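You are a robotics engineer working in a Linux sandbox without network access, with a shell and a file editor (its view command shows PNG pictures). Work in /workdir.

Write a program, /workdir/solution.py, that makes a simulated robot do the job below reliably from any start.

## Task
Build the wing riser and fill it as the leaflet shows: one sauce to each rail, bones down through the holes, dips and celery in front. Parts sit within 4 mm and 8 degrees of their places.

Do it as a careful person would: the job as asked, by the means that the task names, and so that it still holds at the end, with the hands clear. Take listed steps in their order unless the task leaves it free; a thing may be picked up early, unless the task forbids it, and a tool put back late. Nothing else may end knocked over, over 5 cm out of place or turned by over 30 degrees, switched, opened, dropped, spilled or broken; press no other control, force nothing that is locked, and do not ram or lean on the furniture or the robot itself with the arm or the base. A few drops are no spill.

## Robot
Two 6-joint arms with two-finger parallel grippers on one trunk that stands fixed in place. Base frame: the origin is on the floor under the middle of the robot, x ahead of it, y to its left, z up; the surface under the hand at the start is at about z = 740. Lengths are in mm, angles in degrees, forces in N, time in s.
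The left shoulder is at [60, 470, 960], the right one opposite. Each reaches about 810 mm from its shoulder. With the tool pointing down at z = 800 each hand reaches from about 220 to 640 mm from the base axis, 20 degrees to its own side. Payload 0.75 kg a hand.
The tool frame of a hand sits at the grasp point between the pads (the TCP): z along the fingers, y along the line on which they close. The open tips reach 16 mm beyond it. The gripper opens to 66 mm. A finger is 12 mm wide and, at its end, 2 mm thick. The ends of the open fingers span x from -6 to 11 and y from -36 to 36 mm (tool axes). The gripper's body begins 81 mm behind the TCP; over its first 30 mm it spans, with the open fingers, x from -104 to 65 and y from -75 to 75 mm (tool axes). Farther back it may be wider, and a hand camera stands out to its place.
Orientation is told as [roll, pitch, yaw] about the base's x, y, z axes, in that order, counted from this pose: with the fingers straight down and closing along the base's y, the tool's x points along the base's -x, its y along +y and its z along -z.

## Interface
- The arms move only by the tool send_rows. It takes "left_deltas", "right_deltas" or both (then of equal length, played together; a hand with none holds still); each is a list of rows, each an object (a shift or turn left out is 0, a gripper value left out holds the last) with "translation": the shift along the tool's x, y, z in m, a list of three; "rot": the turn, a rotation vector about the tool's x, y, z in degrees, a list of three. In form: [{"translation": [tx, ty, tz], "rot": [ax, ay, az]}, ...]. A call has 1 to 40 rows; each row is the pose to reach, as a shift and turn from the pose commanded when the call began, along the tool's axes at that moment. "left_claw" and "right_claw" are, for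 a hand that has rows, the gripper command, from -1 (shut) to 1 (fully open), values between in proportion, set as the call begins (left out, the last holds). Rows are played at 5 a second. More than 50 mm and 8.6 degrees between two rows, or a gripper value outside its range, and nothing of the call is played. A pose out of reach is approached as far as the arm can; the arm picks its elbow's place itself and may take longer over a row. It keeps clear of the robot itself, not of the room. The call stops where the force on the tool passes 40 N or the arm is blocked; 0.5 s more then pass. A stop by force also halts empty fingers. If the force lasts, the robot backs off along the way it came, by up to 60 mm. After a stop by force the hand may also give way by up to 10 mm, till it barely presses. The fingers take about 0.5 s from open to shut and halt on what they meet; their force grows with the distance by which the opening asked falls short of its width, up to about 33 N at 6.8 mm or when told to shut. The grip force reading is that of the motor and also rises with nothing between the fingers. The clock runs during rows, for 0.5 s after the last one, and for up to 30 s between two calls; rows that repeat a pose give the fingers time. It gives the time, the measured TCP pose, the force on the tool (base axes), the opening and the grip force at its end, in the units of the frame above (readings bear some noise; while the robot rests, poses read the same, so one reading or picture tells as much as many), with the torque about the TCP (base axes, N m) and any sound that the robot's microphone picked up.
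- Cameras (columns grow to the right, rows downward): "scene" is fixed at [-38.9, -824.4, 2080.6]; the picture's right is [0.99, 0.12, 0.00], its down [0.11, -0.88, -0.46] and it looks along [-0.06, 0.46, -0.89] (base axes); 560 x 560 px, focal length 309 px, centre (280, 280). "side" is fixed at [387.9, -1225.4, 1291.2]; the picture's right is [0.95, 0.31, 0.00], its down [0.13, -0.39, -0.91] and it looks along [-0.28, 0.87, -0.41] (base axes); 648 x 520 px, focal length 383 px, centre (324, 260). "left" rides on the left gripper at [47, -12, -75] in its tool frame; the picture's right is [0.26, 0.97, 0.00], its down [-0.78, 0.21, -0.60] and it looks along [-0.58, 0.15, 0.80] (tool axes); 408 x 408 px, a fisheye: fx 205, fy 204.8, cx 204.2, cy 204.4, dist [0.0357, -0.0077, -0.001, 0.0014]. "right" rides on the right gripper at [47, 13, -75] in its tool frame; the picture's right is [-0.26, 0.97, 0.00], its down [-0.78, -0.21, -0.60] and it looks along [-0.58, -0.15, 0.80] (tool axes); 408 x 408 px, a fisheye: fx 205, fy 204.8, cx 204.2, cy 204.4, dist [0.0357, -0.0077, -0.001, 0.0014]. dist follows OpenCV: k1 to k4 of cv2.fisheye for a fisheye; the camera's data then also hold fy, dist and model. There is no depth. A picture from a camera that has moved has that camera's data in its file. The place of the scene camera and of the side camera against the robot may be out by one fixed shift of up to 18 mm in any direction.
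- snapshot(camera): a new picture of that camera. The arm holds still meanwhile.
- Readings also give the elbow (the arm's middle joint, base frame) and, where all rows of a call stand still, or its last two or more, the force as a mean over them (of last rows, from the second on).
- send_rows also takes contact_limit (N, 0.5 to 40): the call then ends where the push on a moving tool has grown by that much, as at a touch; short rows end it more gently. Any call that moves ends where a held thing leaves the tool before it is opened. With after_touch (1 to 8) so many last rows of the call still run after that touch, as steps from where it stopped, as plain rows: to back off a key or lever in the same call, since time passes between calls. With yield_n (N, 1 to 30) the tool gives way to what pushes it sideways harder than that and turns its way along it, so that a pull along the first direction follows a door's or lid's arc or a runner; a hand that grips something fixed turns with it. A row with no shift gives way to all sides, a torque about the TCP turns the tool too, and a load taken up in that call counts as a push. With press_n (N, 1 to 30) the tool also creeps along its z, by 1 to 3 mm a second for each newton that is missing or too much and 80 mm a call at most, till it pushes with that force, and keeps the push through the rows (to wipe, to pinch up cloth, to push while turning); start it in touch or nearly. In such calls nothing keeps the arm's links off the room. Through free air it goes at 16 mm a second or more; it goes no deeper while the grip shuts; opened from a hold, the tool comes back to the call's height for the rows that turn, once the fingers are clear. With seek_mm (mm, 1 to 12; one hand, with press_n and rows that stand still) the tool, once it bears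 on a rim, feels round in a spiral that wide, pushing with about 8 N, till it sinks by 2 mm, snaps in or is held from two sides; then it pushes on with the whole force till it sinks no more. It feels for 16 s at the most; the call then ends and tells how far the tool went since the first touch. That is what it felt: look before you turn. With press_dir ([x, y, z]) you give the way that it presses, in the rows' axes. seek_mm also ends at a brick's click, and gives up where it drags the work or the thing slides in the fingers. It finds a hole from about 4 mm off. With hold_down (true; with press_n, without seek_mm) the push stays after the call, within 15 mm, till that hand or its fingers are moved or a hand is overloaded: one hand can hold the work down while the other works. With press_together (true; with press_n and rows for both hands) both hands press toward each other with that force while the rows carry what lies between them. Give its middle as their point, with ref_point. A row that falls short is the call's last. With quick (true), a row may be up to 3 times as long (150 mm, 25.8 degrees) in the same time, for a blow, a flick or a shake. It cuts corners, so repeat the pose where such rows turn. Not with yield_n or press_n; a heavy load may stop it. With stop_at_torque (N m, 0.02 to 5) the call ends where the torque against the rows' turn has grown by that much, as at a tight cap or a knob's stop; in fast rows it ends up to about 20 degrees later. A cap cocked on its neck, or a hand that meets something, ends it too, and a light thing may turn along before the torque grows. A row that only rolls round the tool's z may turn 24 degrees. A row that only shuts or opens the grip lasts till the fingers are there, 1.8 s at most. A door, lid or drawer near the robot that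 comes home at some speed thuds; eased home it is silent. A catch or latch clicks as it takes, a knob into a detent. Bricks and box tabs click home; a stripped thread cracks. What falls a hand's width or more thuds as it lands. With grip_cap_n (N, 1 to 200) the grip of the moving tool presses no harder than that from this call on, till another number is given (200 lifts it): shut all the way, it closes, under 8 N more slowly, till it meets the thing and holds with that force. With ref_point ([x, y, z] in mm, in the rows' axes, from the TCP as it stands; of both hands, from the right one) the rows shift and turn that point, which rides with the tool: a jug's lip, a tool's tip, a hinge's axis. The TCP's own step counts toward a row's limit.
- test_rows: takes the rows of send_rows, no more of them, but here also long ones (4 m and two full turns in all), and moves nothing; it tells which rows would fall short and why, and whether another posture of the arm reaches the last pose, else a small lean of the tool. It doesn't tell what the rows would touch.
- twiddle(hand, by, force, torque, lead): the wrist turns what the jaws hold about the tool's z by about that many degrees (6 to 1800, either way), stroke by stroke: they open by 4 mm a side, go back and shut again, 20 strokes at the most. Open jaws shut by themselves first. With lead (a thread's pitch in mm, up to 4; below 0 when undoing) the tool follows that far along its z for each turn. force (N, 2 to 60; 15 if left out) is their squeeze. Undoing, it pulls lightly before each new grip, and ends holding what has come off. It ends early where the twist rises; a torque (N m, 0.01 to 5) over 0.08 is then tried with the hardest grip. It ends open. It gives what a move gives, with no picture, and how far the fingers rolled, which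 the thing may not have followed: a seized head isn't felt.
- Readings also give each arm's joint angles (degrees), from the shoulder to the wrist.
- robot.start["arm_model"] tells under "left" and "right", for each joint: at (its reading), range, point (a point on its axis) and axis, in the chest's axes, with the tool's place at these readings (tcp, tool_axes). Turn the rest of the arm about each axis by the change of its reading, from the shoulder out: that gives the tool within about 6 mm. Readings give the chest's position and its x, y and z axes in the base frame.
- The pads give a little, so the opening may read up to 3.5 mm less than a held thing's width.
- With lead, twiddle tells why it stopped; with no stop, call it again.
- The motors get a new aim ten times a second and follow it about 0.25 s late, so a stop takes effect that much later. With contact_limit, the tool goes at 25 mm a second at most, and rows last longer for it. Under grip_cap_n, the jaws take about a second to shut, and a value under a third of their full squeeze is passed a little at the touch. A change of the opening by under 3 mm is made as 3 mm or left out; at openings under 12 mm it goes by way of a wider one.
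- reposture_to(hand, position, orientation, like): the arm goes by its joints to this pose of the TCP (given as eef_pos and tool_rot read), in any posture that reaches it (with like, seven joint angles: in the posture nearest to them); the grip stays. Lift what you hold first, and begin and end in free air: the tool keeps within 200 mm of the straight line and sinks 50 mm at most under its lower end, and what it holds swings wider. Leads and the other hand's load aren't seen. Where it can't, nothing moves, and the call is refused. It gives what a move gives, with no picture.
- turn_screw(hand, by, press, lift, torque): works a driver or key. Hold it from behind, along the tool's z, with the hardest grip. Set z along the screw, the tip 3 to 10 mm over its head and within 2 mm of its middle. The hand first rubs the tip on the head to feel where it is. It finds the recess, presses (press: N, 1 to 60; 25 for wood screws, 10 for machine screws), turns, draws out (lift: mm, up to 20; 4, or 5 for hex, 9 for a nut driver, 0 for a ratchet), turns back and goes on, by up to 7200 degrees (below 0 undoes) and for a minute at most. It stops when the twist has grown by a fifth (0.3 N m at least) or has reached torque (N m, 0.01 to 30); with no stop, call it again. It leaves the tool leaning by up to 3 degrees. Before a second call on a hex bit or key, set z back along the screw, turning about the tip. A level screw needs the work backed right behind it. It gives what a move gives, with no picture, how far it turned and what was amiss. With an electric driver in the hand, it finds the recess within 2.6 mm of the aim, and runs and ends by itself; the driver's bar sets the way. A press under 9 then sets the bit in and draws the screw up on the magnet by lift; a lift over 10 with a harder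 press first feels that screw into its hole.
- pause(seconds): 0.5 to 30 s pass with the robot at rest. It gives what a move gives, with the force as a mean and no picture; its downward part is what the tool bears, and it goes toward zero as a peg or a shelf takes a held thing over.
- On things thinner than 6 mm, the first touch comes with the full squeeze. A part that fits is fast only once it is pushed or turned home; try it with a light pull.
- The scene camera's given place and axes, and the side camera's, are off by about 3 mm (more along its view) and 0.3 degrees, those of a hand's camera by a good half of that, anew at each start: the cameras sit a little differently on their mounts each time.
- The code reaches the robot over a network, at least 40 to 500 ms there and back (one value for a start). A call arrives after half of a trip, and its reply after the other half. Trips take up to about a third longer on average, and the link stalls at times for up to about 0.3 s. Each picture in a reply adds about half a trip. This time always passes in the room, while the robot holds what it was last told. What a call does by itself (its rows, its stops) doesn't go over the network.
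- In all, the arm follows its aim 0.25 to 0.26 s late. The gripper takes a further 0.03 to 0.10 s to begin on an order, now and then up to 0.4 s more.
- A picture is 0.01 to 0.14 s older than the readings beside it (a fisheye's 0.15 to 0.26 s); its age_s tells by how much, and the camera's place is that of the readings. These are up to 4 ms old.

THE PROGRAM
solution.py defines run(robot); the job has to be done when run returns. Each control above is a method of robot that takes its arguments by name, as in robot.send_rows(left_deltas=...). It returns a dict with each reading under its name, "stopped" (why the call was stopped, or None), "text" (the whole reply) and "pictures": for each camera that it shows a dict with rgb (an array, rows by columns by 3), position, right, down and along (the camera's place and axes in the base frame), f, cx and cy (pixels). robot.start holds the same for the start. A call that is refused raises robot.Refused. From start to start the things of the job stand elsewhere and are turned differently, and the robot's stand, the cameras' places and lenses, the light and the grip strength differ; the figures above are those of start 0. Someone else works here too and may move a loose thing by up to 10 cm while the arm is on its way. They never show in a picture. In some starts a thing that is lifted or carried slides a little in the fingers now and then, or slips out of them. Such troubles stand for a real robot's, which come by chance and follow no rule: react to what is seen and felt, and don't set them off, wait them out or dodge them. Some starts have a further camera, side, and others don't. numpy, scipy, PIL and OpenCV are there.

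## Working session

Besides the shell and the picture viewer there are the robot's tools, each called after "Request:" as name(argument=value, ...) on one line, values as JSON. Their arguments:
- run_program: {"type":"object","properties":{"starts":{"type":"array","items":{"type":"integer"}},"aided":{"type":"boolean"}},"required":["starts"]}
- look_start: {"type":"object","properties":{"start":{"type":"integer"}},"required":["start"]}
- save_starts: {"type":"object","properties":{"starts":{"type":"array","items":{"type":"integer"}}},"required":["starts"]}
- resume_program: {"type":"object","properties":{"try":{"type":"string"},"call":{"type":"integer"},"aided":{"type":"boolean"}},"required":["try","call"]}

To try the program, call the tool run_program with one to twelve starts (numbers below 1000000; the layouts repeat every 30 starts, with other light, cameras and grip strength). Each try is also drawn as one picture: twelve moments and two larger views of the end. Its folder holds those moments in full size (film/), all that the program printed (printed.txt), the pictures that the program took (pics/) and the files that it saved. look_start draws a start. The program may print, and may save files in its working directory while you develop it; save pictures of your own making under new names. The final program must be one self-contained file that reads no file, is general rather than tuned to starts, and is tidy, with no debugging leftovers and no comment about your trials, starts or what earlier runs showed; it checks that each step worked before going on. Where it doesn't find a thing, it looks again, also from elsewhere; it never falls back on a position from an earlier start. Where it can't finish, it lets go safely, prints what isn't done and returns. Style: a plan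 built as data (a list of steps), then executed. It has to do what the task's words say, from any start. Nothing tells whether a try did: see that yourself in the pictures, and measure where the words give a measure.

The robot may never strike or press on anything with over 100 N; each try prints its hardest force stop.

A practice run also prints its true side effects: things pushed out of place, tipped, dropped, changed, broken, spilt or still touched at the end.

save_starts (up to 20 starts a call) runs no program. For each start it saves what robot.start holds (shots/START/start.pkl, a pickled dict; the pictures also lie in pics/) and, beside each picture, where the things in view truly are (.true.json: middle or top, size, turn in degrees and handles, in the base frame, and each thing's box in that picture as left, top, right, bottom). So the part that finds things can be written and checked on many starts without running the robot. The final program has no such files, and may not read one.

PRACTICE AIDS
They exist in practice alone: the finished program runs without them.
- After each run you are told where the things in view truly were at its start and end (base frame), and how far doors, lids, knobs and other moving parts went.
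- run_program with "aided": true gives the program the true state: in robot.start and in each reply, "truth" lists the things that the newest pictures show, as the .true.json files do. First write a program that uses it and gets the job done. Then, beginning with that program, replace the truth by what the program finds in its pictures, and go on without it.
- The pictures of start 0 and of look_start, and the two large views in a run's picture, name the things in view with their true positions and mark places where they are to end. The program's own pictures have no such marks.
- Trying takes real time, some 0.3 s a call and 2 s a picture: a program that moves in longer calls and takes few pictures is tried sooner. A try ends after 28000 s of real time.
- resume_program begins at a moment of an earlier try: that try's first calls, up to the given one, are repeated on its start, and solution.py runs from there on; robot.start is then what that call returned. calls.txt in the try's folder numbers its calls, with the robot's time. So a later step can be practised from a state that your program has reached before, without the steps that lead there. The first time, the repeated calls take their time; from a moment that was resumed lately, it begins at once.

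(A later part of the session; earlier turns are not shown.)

View /tmp/v.png

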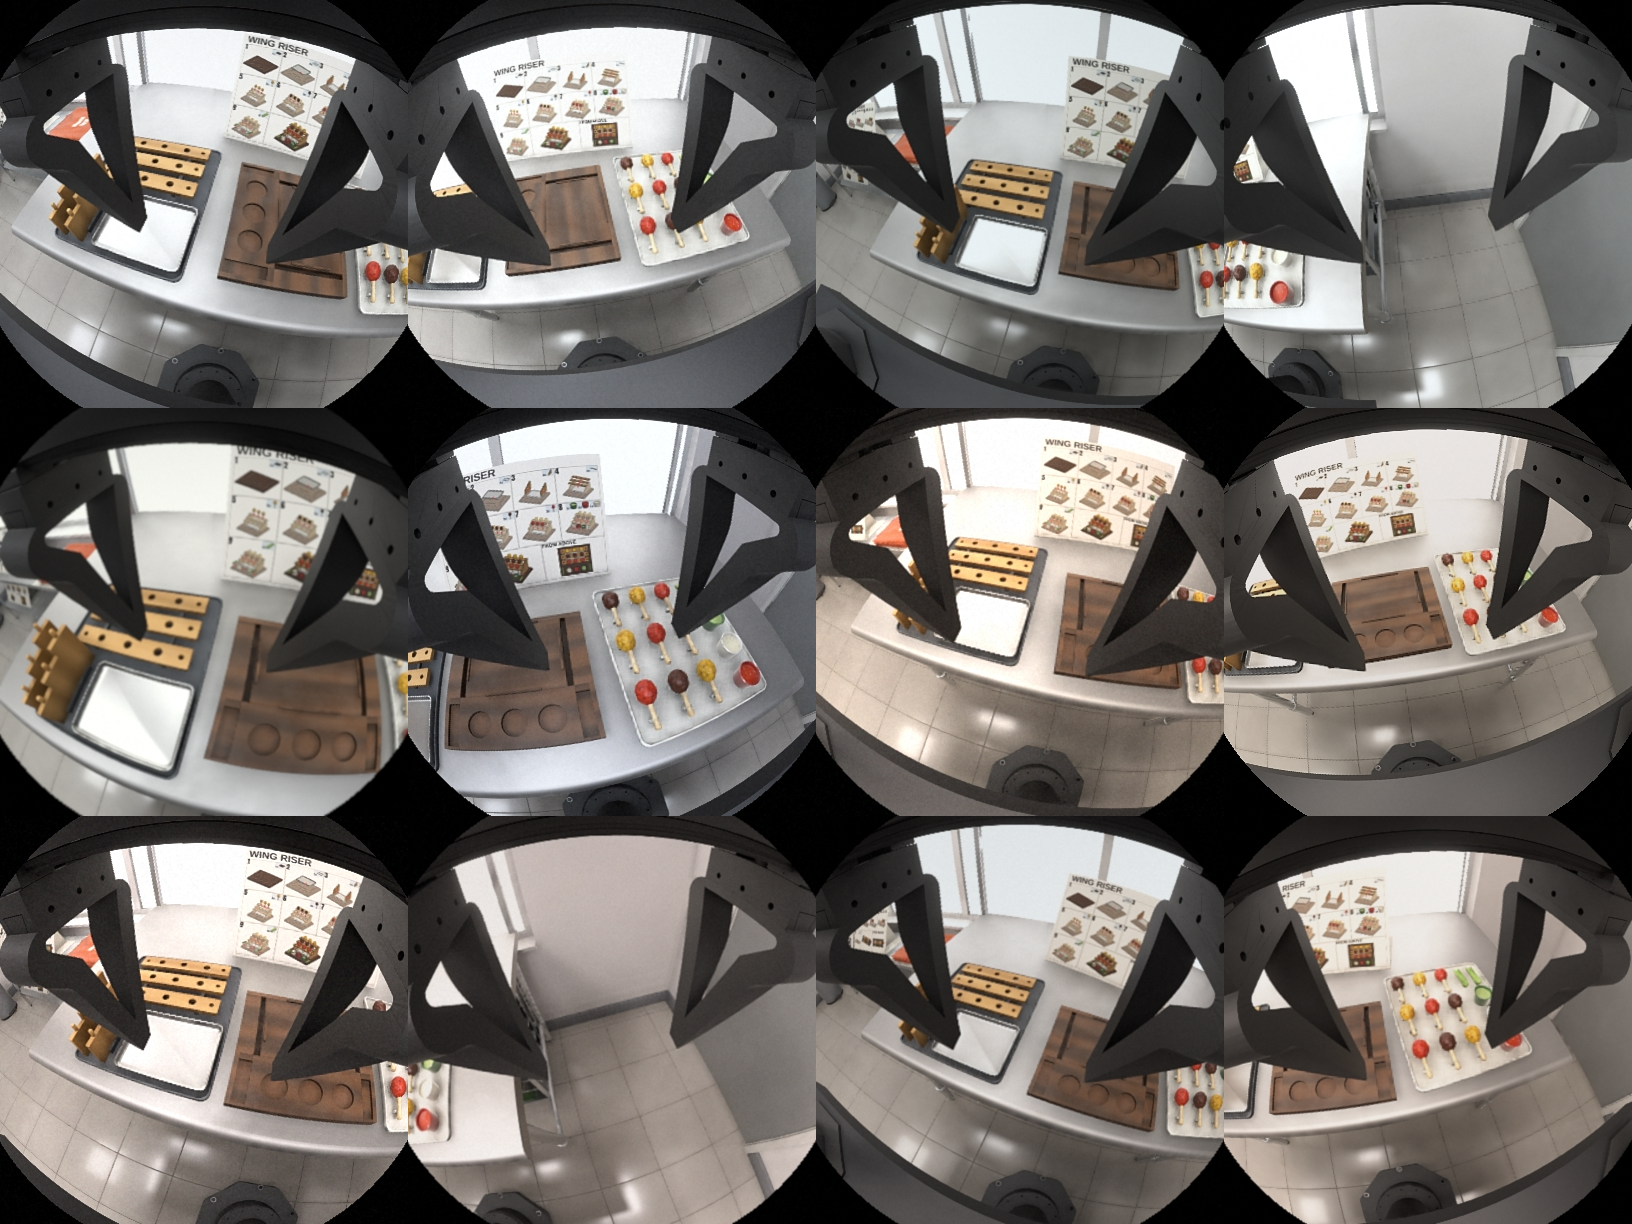

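View /workdir/runs/003_start4/pics/000_side.png

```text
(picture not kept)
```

```bash
mkdir -p /workdir/dev && cd /workdir/dev && cat > exlib.py <<'EOF'
import numpy as np, pickle, time
from scipy.spatial.transform import Rotation as Rot
R0=np.diag([-1.,1,-1])
def rpy2R(r): return Rot.from_euler('xyz',r,degrees=True).as_matrix()@R0
def R2rpy(R): return Rot.from_matrix(R@R0).as_euler('xyz',degrees=True)
def rv(v): return Rot.from_rotvec(np.radians(v)).as_matrix()
def look(hand,cam,target,roll=0):
    """tool pose that puts the camera at cam, looking at target"""
    s=1 if hand=='left' else -1
    r=np.array([.26*s,.97,0]); a=np.array([-.58,.15*s,.80]); a/=np.linalg.norm(a); r-=a*(a@r); r/=np.linalg.norm(r)
    C=np.c_[r,np.cross(a,r),a]
    A=np.array(target,float)-cam; A/=np.linalg.norm(A)
    rr=np.array([0,1.,0]); rr-=A*(A@rr); rr/=np.linalg.norm(rr)
    W=rv(A*roll)@np.c_[rr,np.cross(A,rr),A]
    R=W@C.T
    return np.array(cam)-R@np.array([47,-12.5*s,-75]),R
LOG=[]
def log(tag,r):
    LOG.append((tag,{k:v for k,v in r.items()}))
def dump(): pickle.dump(LOG,open('log.pkl','wb'))
EOF
cat > ex1.py <<'EOF'
def run(robot):
    log('start',robot.start)
    def go(h,p,rpy):
        t=time.time()
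        try:
            r=robot.reposture_to(hand=h,position=list(map(float,p)),orientation=list(map(float,rpy)))
        except robot.Refused as e:
            print('refused',h,p,rpy,e); return
        t1=time.time()
        print(h,p,rpy,'->',r[h+'_eef_pos'],r[h+'_tool_rot'],r['time'],r['stopped'],list(r['pictures']),r[h+'_ft_force'])
        s=robot.snapshot(camera=h); log(h,s)
        print('  real',t1-t,time.time()-t1,s.get('time'),list(s['pictures']),[x['name'] for x in s.get('truth',{}).get('things',[])] if isinstance(s.get('truth'),dict) else [x['name'] for x in s.get('truth',[])])
        return r
    t=time.time()
    r=robot.send_rows(right_deltas=[{'translation':[0,0.0,-0.02]}]); print(r['text'],list(r['pictures']),time.time()-t); print(list(r))
    go('right',[400,-300,950],[0,0,0])
    go('left',[400,350,980],[0,0,0])
    go('right',[600,-100,930],[0,-35,20])
    go('right',[650,-40,900],[0,-45,20])
    go('right',[650,-100,880],[0,-40,20])
    go('right',[450,-250,870],[0,0,0])
    go('right',[520,-330,850],[0,0,0])
    go('right',[600,-370,840],[0,0,0])
    go('right',[450,-370,830],[0,0,0])
    go('right',[420,-230,810],[0,0,0])
    go('right',[420,-280,820],[0,0,70])
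    go('right',[480,-60,880],[0,0,0])
    go('right',[420,-60,820],[0,0,0])
    go('right',[400,-300,950],[0,0,0])
    go('left',[650,60,900],[0,-45,-20])
    go('left',[480,30,900],[0,0,0])
    go('left',[520,80,830],[0,-15,0])
    go('left',[420,60,820],[0,0,0])
    go('left',[450,260,880],[0,0,0])
    go('left',[570,280,840],[0,0,0])
    go('left',[420,280,830],[0,0,80])
    go('left',[420,300,900],[0,0,80])
    go('left',[420,410,940],[0,0,0])
    go('left',[420,480,900],[0,0,-80])
    dump()
EOF
cat exlib.py ex1.py > ../solution.py
```

```text
(no output)
```

Request:
run_program(starts=[0], aided=true)

```text
start 0: the program ran to its end; ended at 45 s after 48 calls; force stops 0; side effects: none; picture: runs/004_start0/film.png
truly, at the start (base frame, mm): wing riser board middle [499.0, 7.0, 752.0], turned -93.0 degrees; drip pan middle [415.0, 268.0, 752.0], turned -90.0 degrees; stepped side middle [419.0, 427.0, 802.0], turned -90.0 degrees; stepped side middle [419.0, 383.0, 802.0], turned -90.0 degrees; wing rail middle [520.0, 315.0, 757.0], turned -90.0 degrees; buffalo chicken lollipop middle [501.0, -248.0, 760.0], turned -92.0 degrees; buffalo chicken lollipop middle [599.0, -312.0, 760.0], turned -92.0 degrees; buffalo chicken lollipop middle [404.0, -184.0, 760.0], turned -92.0 degrees; wing rail middle [576.0, 315.0, 757.0], turned -90.0 degrees; barbecue chicken lollipop middle [603.0, -192.0, 760.0], turned -92.0 degrees; barbecue chicken lollipop middle [401.0, -244.0, 760.0], turned -92.0 degrees; barbecue chicken lollipop middle [499.0, -308.0, 760.0], turned -92.0 degrees; wing rail middle [632.0, 315.0, 757.0], turned -90.0 degrees; lemon chicken lollipop middle [399.0, -304.0, 760.0], turned -92.0 degrees; lemon chicken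 lollipop middle [503.0, -188.0, 760.0], turned -92.0 degrees; lemon chicken lollipop middle [601.0, -251.0, 760.0], turned -92.0 degrees
truly, at the end (base frame, mm): wing riser board middle [499.0, 7.0, 752.0], turned -93.0 degrees; drip pan middle [415.0, 268.0, 752.0], turned -90.0 degrees; stepped side middle [419.0, 427.0, 802.0], turned -90.0 degrees; stepped side middle [419.0, 383.0, 802.0], turned -90.0 degrees; wing rail middle [520.0, 315.0, 757.0], turned -90.0 degrees; buffalo chicken lollipop middle [501.0, -248.0, 760.0], turned -92.0 degrees; buffalo chicken lollipop middle [599.0, -312.0, 760.0], turned -92.0 degrees; buffalo chicken lollipop middle [404.0, -184.0, 760.0], turned -92.0 degrees; wing rail middle [576.0, 315.0, 757.0], turned -90.0 degrees; barbecue chicken lollipop middle [603.0, -192.0, 760.0], turned -92.0 degrees; barbecue chicken lollipop middle [401.0, -244.0, 760.0], turned -92.0 degrees; barbecue chicken lollipop middle [499.0, -308.0, 760.0], turned -92.0 degrees; wing rail middle [632.0, 315.0, 757.0], turned -90.0 degrees; lemon chicken lollipop middle [399.0, -304.0, 760.0], turned -92.0 degrees; lemon chicken lollipop middle [503.0, -188.0, 760.0], turned -92.0 degrees; lemon chicken lollipop middle [601.0, -251.0, 760.0], turned -92.0 degrees
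 None [] [-7.1, 2.1, 0.2]
  real 0.9431247711181641 0.6133255958557129 None ['left'] ['wing riser board', 'drip pan', 'stepped side', 'stepped side', 'wing rail', 'buffalo chicken lollipop', 'buffalo chicken lollipop', 'buffalo chicken lollipop', 'wing rail', 'barbecue chicken lollipop', 'barbecue chicken lollipop', 'barbecue chicken lollipop', 'wing rail', 'lemon chicken lollipop', 'lemon chicken lollipop', 'lemon chicken lollipop']
left [420, 280, 830] [0, 0, 80] -> [417.5, 283.6, 818.5] [1.5, -0.4, 79.7] 38.5 None [] [4.6, -2.2, -1.4]
  real 1.0556640625 0.8071603775024414 None ['left'] ['wing riser board', 'drip pan', 'stepped side', 'stepped side', 'wing rail', 'buffalo chicken lollipop', 'buffalo chicken lollipop', 'buffalo chicken lollipop', 'wing rail', 'barbecue chicken lollipop', 'barbecue chicken lollipop', 'barbecue chicken lollipop', 'wing rail', 'lemon chicken lollipop', 'lemon chicken lollipop', 'lemon chicken lollipop']
left [420, 300, 900] [0, 0, 80] -> [413.4, 301.4, 884.8] [2.1, -0.5, 80.0] 39.8 None [] [-0.8, 0.2, -2.8]
  real 0.6234455108642578 0.6816885471343994 None ['left'] ['wing riser board', 'drip pan', 'stepped side', 'stepped side', 'wing rail', 'buffalo chicken lollipop', 'buffalo chicken lollipop', 'buffalo chicken lollipop', 'wing rail', 'barbecue chicken lollipop', 'barbecue chicken lollipop', 'barbecue chicken lollipop', 'wing rail', 'lemon chicken lollipop', 'lemon chicken lollipop', 'lemon chicken lollipop']
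left [420, 410, 940] [0, 0, 0] -> [419.1, 408.5, 931.2] [0.3, 1.3, 0.3] 42.2 None [] [3.6, -1.4, 0.3]
  real 1.077702283859253 0.6551902294158936 None ['left'] ['wing riser board', 'drip pan', 'stepped side', 'stepped side', 'wing rail', 'buffalo chicken lollipop', 'buffalo chicken lollipop', 'buffalo chicken lollipop', 'wing rail', 'barbecue chicken lollipop', 'barbecue chicken lollipop', 'barbecue chicken lollipop', 'wing rail', 'lemon chicken lollipop', 'lemon chicken lollipop', 'lemon chicken lollipop']
left [420, 480, 900] [0, 0, -80] -> [419.4, 477.8, 897.9] [-0.6, 0.1, -79.9] 44.5 None [] [0.8, -0.7, 0.8]
  real 1.0379211902618408 0.7015392780303955 None ['left'] ['wing riser board', 'drip pan', 'stepped side', 'stepped side', 'wing rail', 'buffalo chicken lollipop', 'buffalo chicken lollipop', 'buffalo chicken lollipop', 'wing rail', 'barbecue chicken lollipop', 'barbecue chicken lollipop', 'barbecue chicken lollipop', 'wing rail', 'lemon chicken lollipop', 'lemon chicken lollipop', 'lemon chicken lollipop']
```

```bash
cd /workdir/runs/004_start0; ls . pics | head -60; cut -c1-150 printed.txt | head -60; head -20 calls.txt
```

```text
.:
calls.txt
film
film.png
log.pkl
pics
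printed.txt
solution.py

pics:
000_left.json
000_left.png
000_right.json
000_right.png
000_scene.json
000_scene.png
000_side.json
000_side.png
003_right.json
003_right.png
005_left.json
005_left.png
008_right.json
008_right.png
010_right.json
010_right.png
012_right.json
012_right.png
015_right.json
015_right.png
017_right.json
017_right.png
019_right.json
019_right.png
022_right.json
022_right.png
024_right.json
024_right.png
026_right.json
026_right.png
029_right.json
029_right.png
031_right.json
031_right.png
033_right.json
033_right.png
036_left.json
036_left.png
039_left.json
039_left.png
041_left.json
041_left.png
043_left.json
043_left.png
046_left.json
046_left.png
048_left.json
048_left.png
051_left.json
051_left.png
time: 1.4
left_eef_pos: [316.5, 158.4, 1066.7]
left_tool_rot: [1.0, 0.8, -0.2]
left_ft_force: [-1.2, -0.2, -0.1]
left_ft_torque: [0.02, -0.02, 0.01]
left_gripper_width: 66.0
left_finger_force: 0.0
left_joint angles: [50.6, 9.7, 0.0, 76.4, 0.0, 95.3, 50.3]
left_elbow: [128.9, 385.9, 1245.9]
right_eef_pos: [326.2, -133.4, 1033.6]
right_tool_rot: [-1.4, 1.1, 0.3]
right_ft_force: [-1.7, -2.0, -2.6]
right_ft_torque: [0.04, -0.01, 0.0]
right_gripper_width: 66.0
right_finger_force: 0.0
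right_joint angles: [51.7, 15.0, 0.0, 75.2, 0.0, 91.6, 51.3]
right_elbow: [144.0, -364.0, 1234.2]
right joints allow a turn about the tool's z of: [120.0, -220.0]
chest position: [-0.1, 0.1, 960.0]
chest axes: [[1.0, 0.0, 0.0], [0.0, 1.0, 0.0], [0.0, 0.0, 1.0]] [] 0.6068410873413086
['stopped', 'text', 'time', 'left_eef_pos', 'left_tool_rot', 'left_ft_force', 'left_ft_torque', 'left_gripper_width', 'left_finger_force', 'left_joint
right [400, -300, 950] [0, 0, 0] -> [399.1, -299.2, 940.5] [-0.9, 1.4, -0.2] 2.8 None [] [3.7, 2.4, -0.3]
  real 0.7204303741455078 0.6776857376098633 None ['right'] ['wing riser board', 'drip pan', 'stepped side', 'stepped side', 'wing rail', 'buffalo chi
left [400, 350, 980] [0, 0, 0] -> [399.8, 348.4, 972.0] [0.5, 1.6, 0.0] 4.6 None [] [3.7, -2.1, 0.4]
  real 0.804187536239624 0.8390531539916992 None ['left'] ['wing riser board', 'drip pan', 'stepped side', 'stepped side', 'wing rail', 'buffalo chick
right [600, -100, 930] [0, -35, 20] -> [595.7, -104.9, 914.3] [-0.1, -32.9, 19.7] 6.6 None [] [-6.0, -4.8, -0.8]
  real 1.005741834640503 0.7571823596954346 None ['right'] ['wing riser board', 'drip pan', 'stepped side', 'stepped side', 'wing rail', 'buffalo chic
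right [650, -40, 900] [0, -45, 20] -> [648.0, -44.2, 881.9] [-1.0, -43.1, 20.5] 8.3 None [] [-5.0, -4.9, 1.2]
  real 0.8145582675933838 0.5821816921234131 None ['right'] ['wing riser board', 'drip pan', 'stepped side', 'stepped side', 'wing rail', 'buffalo chi
right [650, -100, 880] [0, -40, 20] -> [646.7, -103.9, 849.6] [-0.7, -37.4, 19.9] 9.9 None [] [7.4, 5.1, -1.1]
  real 0.7081871032714844 0.6186251640319824 None ['right'] ['wing riser board', 'drip pan', 'stepped side', 'stepped side', 'wing rail', 'buffalo chi
right [450, -250, 870] [0, 0, 0] -> [447.3, -249.6, 856.3] [-0.8, 1.5, 0.5] 11.9 None [] [3.3, 3.0, -1.9]
  real 0.9529287815093994 0.7958428859710693 None ['right'] ['wing riser board', 'drip pan', 'stepped side', 'stepped side', 'wing rail', 'buffalo chi
right [520, -330, 850] [0, 0, 0] -> [513.8, -333.9, 841.5] [-0.3, 1.4, -0.6] 13.3 None [] [-4.8, -0.8, -0.5]
  real 0.7419130802154541 0.6122918128967285 None ['right'] ['wing riser board', 'drip pan', 'stepped side', 'stepped side', 'wing rail', 'buffalo chi
right [600, -370, 840] [0, 0, 0] -> [593.9, -370.2, 829.5] [-0.4, 1.5, -0.2] 15.0 None [] [-7.1, -0.6, 0.7]
  real 0.6886966228485107 0.6162364482879639 None ['right'] ['wing riser board', 'drip pan', 'stepped side', 'stepped side', 'wing rail', 'buffalo chi
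right [450, -370, 830] [0, 0, 0] -> [447.2, -372.7, 818.5] [-0.5, 1.6, 0.0] 17.1 None [] [3.5, 0.6, -0.2]
  real 1.0195562839508057 0.7391054630279541 None ['right'] ['wing riser board', 'drip pan', 'stepped side', 'stepped side', 'wing rail', 'buffalo chi
right [420, -230, 810] [0, 0, 0] -> [413.6, -233.9, 802.8] [-0.8, 1.0, 0.4] 18.6 None [] [-3.3, -1.8, 1.2]
  real 0.6857504844665527 0.5857160091400146 None ['right'] ['wing riser board', 'drip pan', 'stepped side', 'stepped side', 'wing rail', 'buffalo chi
right [420, -280, 820] [0, 0, 70] -> [416.0, -280.9, 808.2] [1.0, 1.3, 69.7] 20.7 None [] [3.8, 1.8, -1.5]
  real 0.9340832233428955 0.6701443195343018 None ['right'] ['wing riser board', 'drip pan', 'stepped side', 'stepped side', 'wing rail', 'buffalo chi
right [480, -60, 880] [0, 0, 0] -> [478.2, -64.0, 867.8] [-1.1, 1.1, 0.2] 23.4 None [] [-6.3, -6.7, -0.1]
  real 1.2862765789031982 0.7965779304504395 None ['right'] ['wing riser board', 'drip pan', 'stepped side', 'stepped side', 'wing rail', 'buffalo chi
right [420, -60, 820] [0, 0, 0] -> [417.4, -65.7, 798.6] [-1.7, 1.5, 0.2] 25.2 None [] [5.0, 5.7, -0.9]
  real 0.9167289733886719 0.6033406257629395 None ['right'] ['wing riser board', 'drip pan', 'stepped side', 'stepped side', 'wing rail', 'buffalo chi
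right [400, -300, 950] [0, 0, 0] -> [399.3, -299.1, 940.3] [-0.7, 1.3, -0.1] 27.1 None [] [3.6, 2.3, 0.5]
  real 0.9274587631225586 0.6150374412536621 None ['right'] ['wing riser board', 'drip pan', 'stepped side', 'stepped side', 'wing rail', 'buffalo chi
left [650, 60, 900] [0, -45, -20] -> [645.7, 63.9, 882.3] [1.1, -43.0, -20.8] 29.5 None [] [-6.3, 6.5, 0.7]
  real 1.182816505432129 0.8337464332580566 None ['left'] ['wing riser board', 'drip pan', 'stepped side', 'stepped side', 'wing rail', 'buffalo chick
refused left [480, 30, 900] [0, 0, 0] it found no way there; nothing moved
left [520, 80, 830] [0, -15, 0] -> [516.0, 83.5, 805.2] [1.6, -13.6, -0.8] 31.3 None [] [5.3, -5.2, -1.4]
  real 0.6835224628448486 0.6612646579742432 None ['left'] ['wing riser board', 'drip pan', 'stepped side', 'stepped side', 'wing rail', 'buffalo chic
left [420, 60, 820] [0, 0, 0] -> [415.5, 62.7, 798.1] [1.5, 1.0, -0.8] 32.6 None [] [4.7, -5.8, -2.8]
  real 0.6191182136535645 0.6507105827331543 None ['left'] ['wing riser board', 'drip pan', 'stepped side', 'stepped side', 'wing rail', 'buffalo chic
left [450, 260, 880] [0, 0, 0] -> [447.9, 260.5, 866.7] [0.8, 1.6, 0.1] 34.4 None [] [4.3, -2.7, -0.5]
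  real 0.8913373947143555 0.7696173191070557 None ['left'] ['wing riser board', 'drip pan', 'stepped side', 'stepped side', 'wing rail', 'buffalo chic
left [570, 280, 840] [0, 0, 0] -> [563.6, 281.4, 829.9] [0.4, 1.6, 0.2] 36.2 None [] [-7.1, 2.1, 0.2]
  real 0.9431247711181641 0.6133255958557129 None ['left'] ['wing riser board', 'drip pan', 'stepped side', 'stepped side', 'wing rail', 'buffalo chic
1 1.4 s send_rows
2 2.8 s reposture_to
3 3.0 s snapshot
4 4.6 s reposture_to
5 4.7 s snapshot
6 6.6 s reposture_to
7 6.8 s snapshot
8 8.3 s reposture_to
9 8.5 s snapshot
10 9.9 s reposture_to
11 10.1 s snapshot
12 11.9 s reposture_to
13 12.1 s snapshot
14 13.3 s reposture_to
15 13.5 s snapshot
16 15.0 s reposture_to
17 15.2 s snapshot
18 17.1 s reposture_to
19 17.2 s snapshot
20 18.6 s reposture_to
```

```bash
cd /workdir/dev; cat > sheet.py <<'EOF'
import sys,glob,os
from PIL import Image, ImageDraw
def sheet(files,out,cols=2,size=816,rot=True):
    rows=(len(files)+cols-1)//cols
    W=Image.new('RGB',(cols*size,rows*size))
    for i,f in enumerate(files):
        a=Image.open(f).convert('RGB')
        if rot and a.size[0]==408: a=a.rotate(180)
        a=a.resize((size,int(size*a.size[1]/a.size[0])),Image.LANCZOS)
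        ImageDraw.Draw(a).text((4,4),os.path.basename(f),fill=(255,255,0))
        W.paste(a,((i%cols)*size,(i//cols)*size))
    W.save(out)
if __name__=='__main__':
    d=sys.argv[1]; cols=int(sys.argv[2]); size=int(sys.argv[3])
    fs=[sorted(glob.glob(f'{d}/pics/{int(n):03d}_*.png'))[0] for n in sys.argv[4:]]
    sheet(fs,'/tmp/v.png',cols,size)
EOF
python3 sheet.py ../runs/004_start0 2 816 8 10 12 36
```

```text
(no output)
```

View /tmp/v.png

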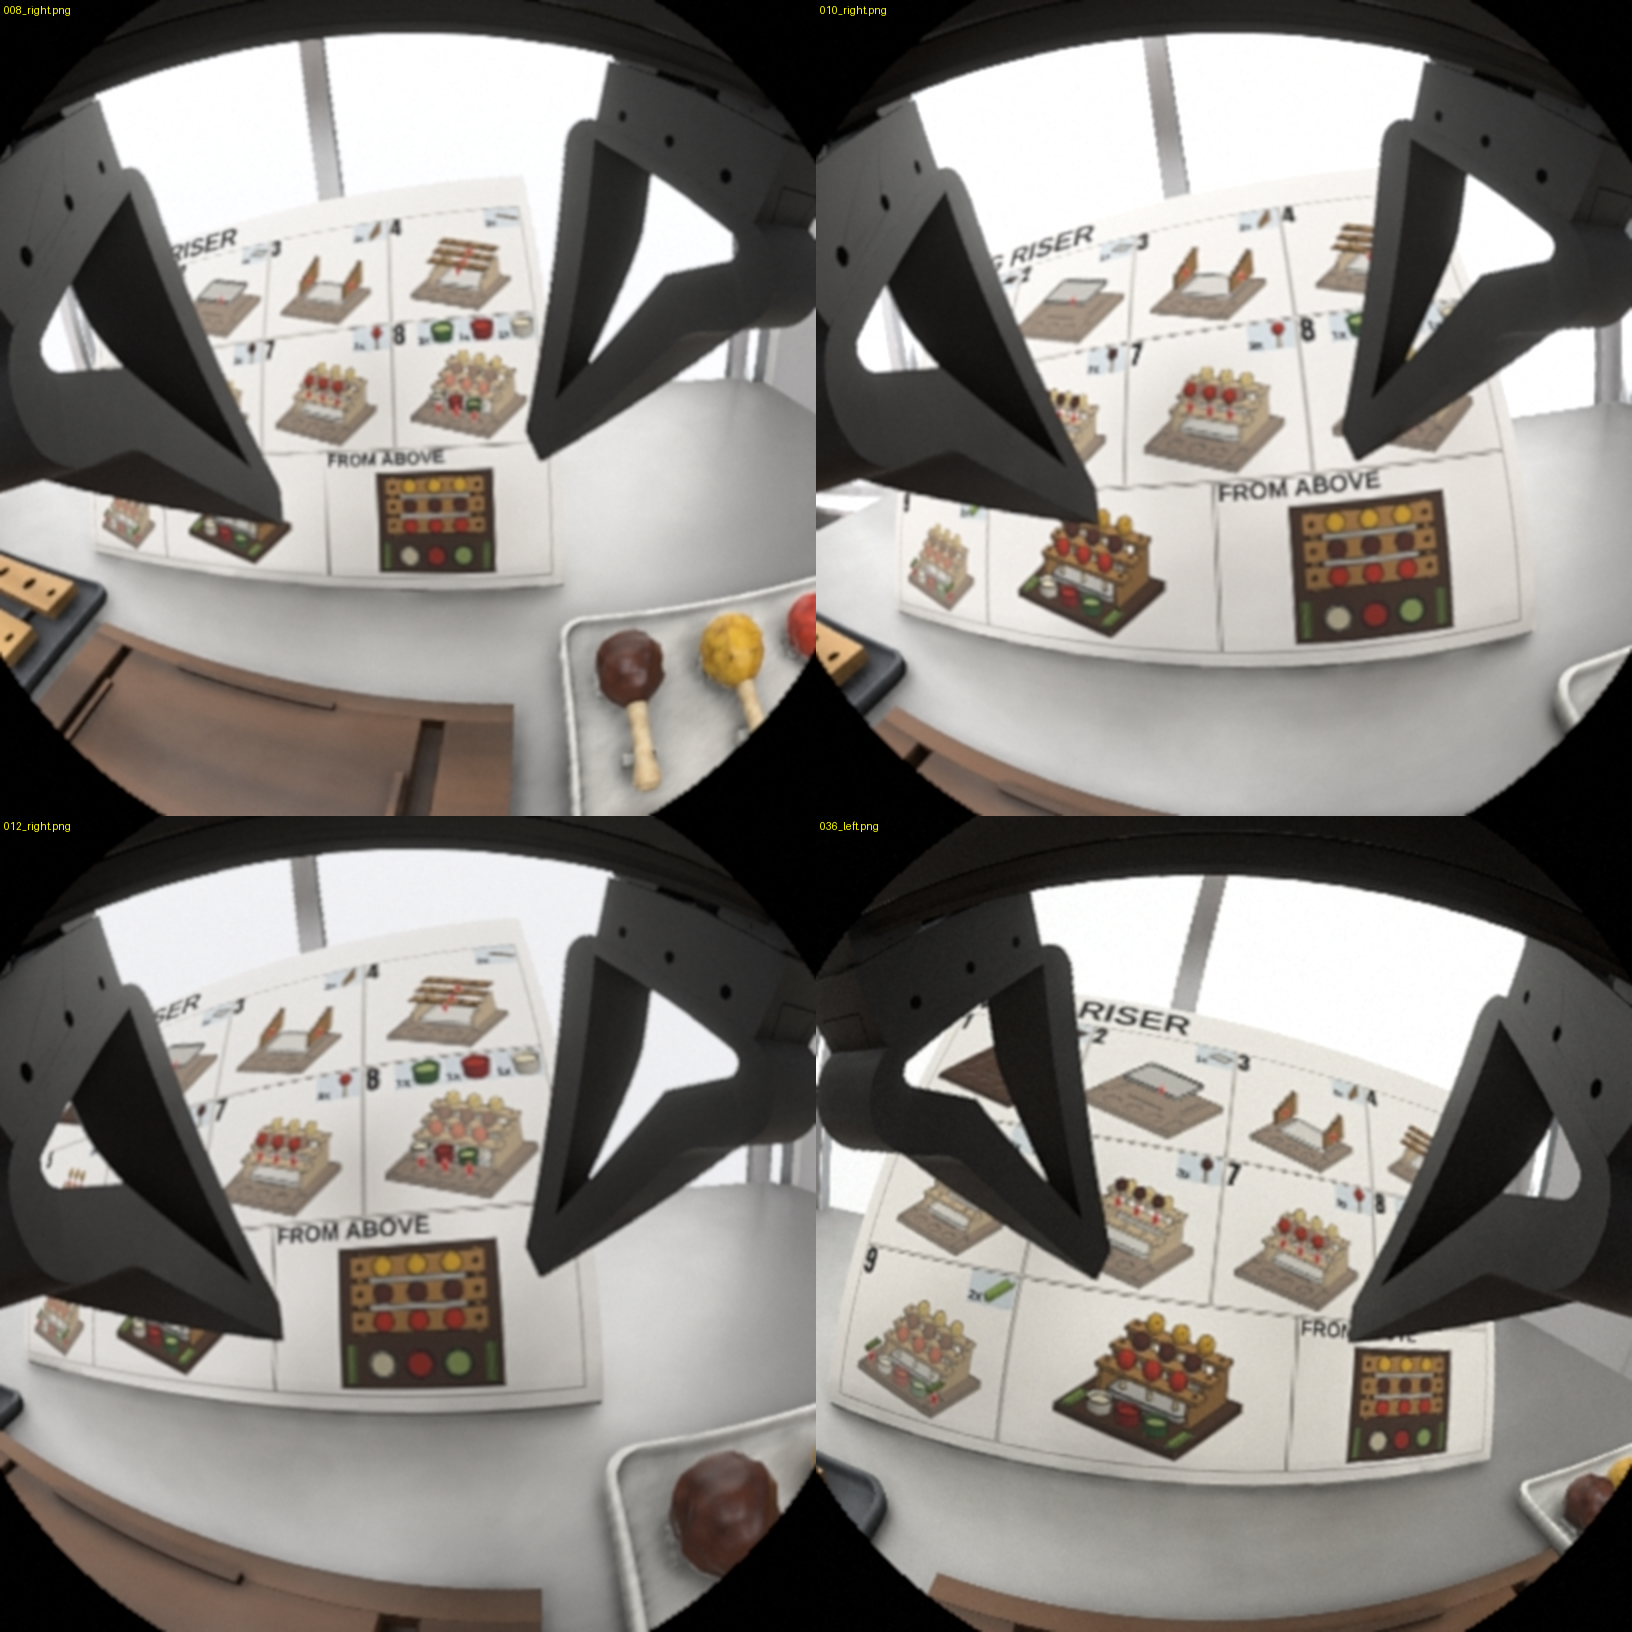

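```bash
cd /workdir/dev; python3 sheet.py ../runs/004_start0 2 816 17 19 22 26; cp /tmp/v.png /tmp/v1.png;  python3 sheet.py ../runs/004_start0 2 816 29 31 39 41; cp /tmp/v.png /tmp/v2.png; ls ../runs/004_start0/pics | tail -12
```

```text
043_left.json
043_left.png
046_left.json
046_left.png
048_left.json
048_left.png
051_left.json
051_left.png
053_left.json
053_left.png
055_left.json
055_left.png
```

View /tmp/v1.png

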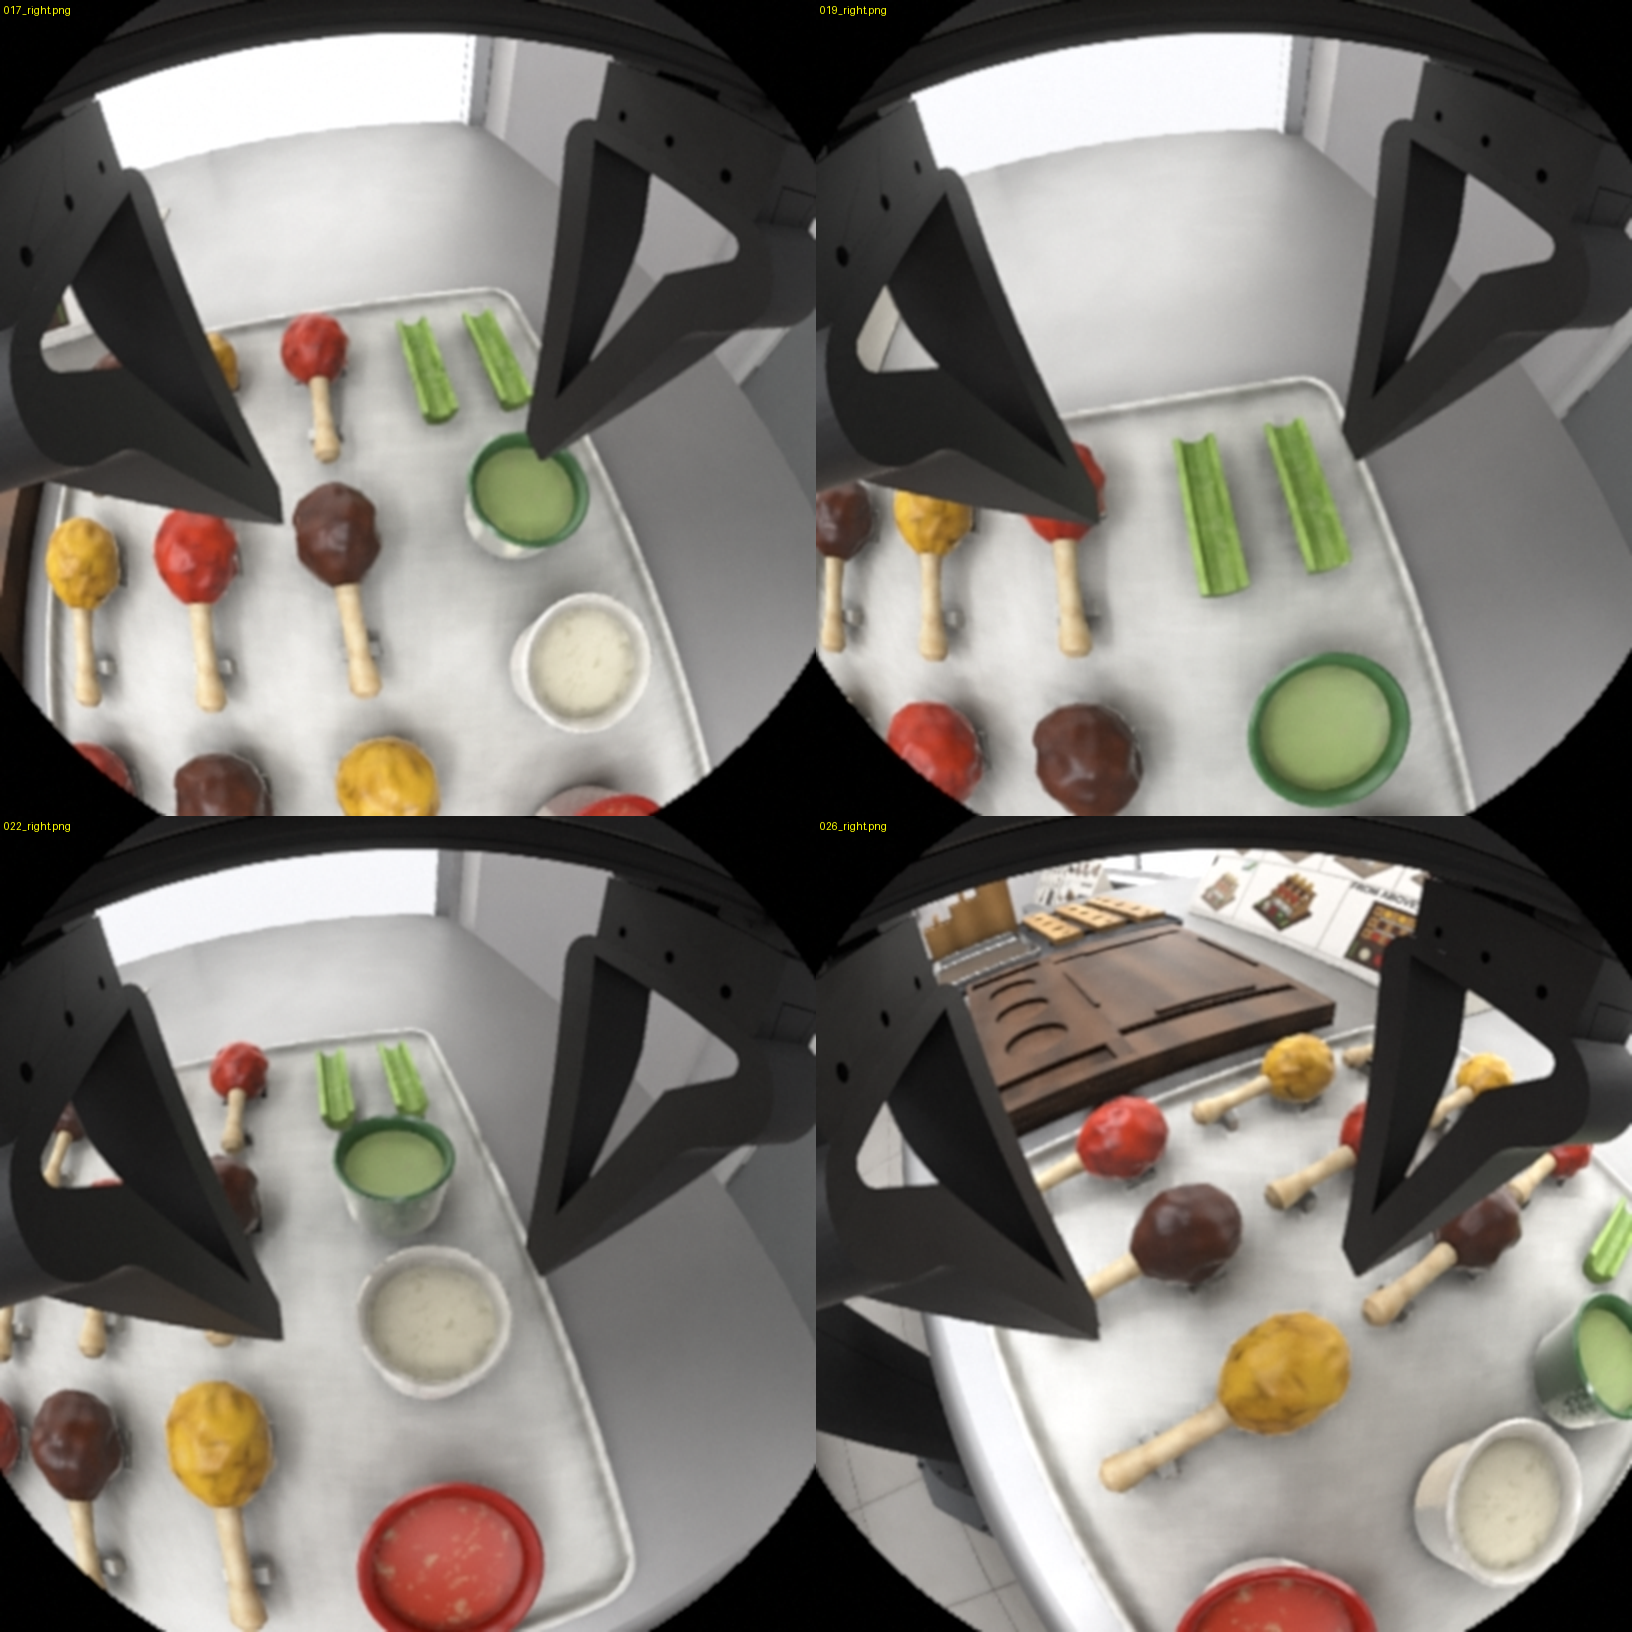

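View /tmp/v2.png

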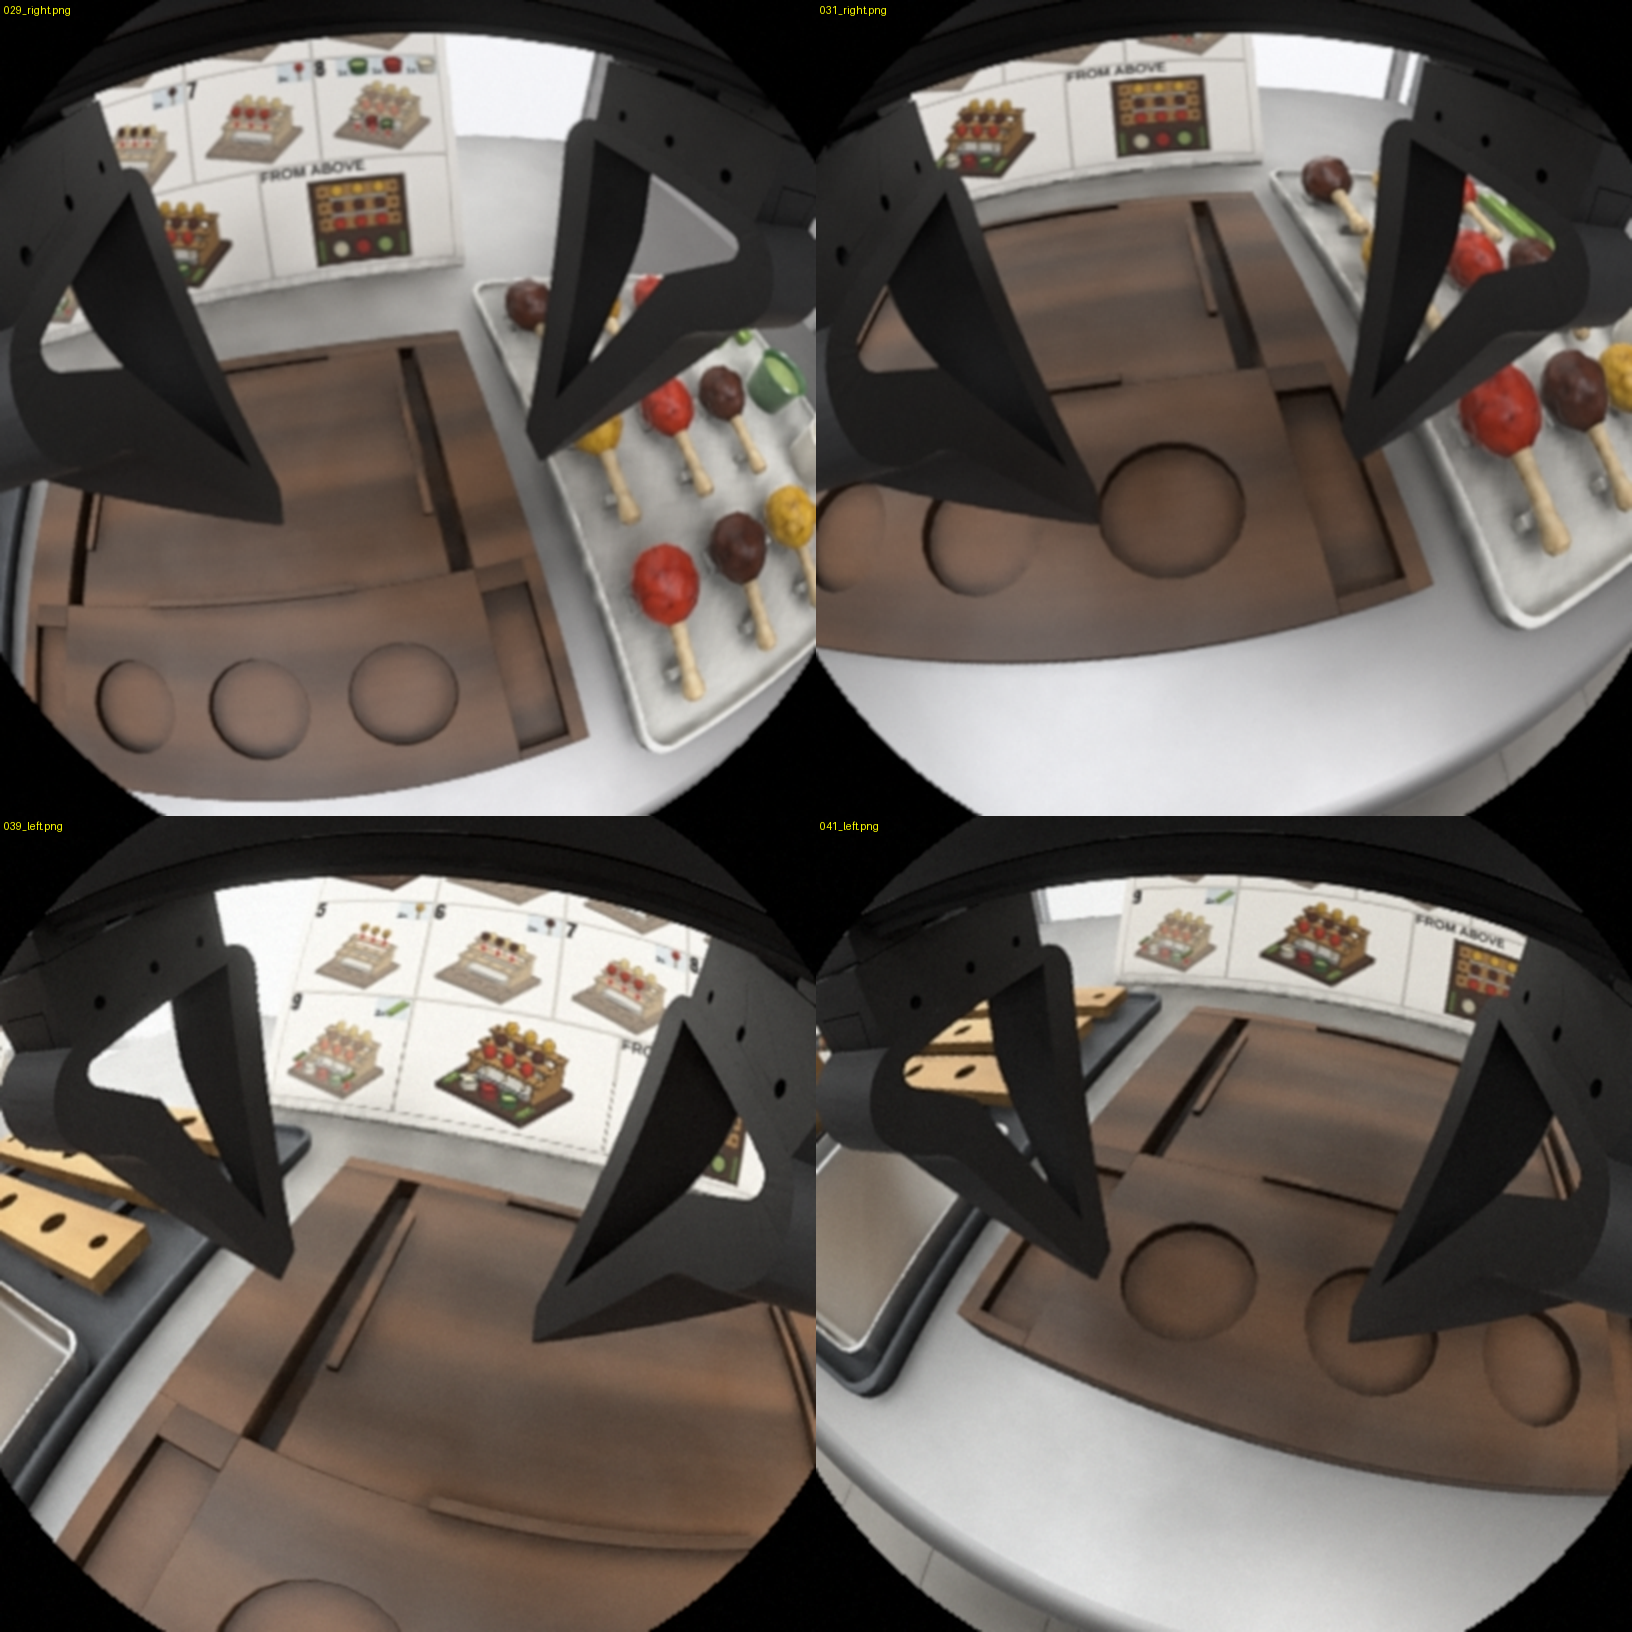

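```bash
cd /workdir/dev; python3 sheet.py ../runs/004_start0 3 640 43 46 48 51 53 55
```

```text
(no output)
```

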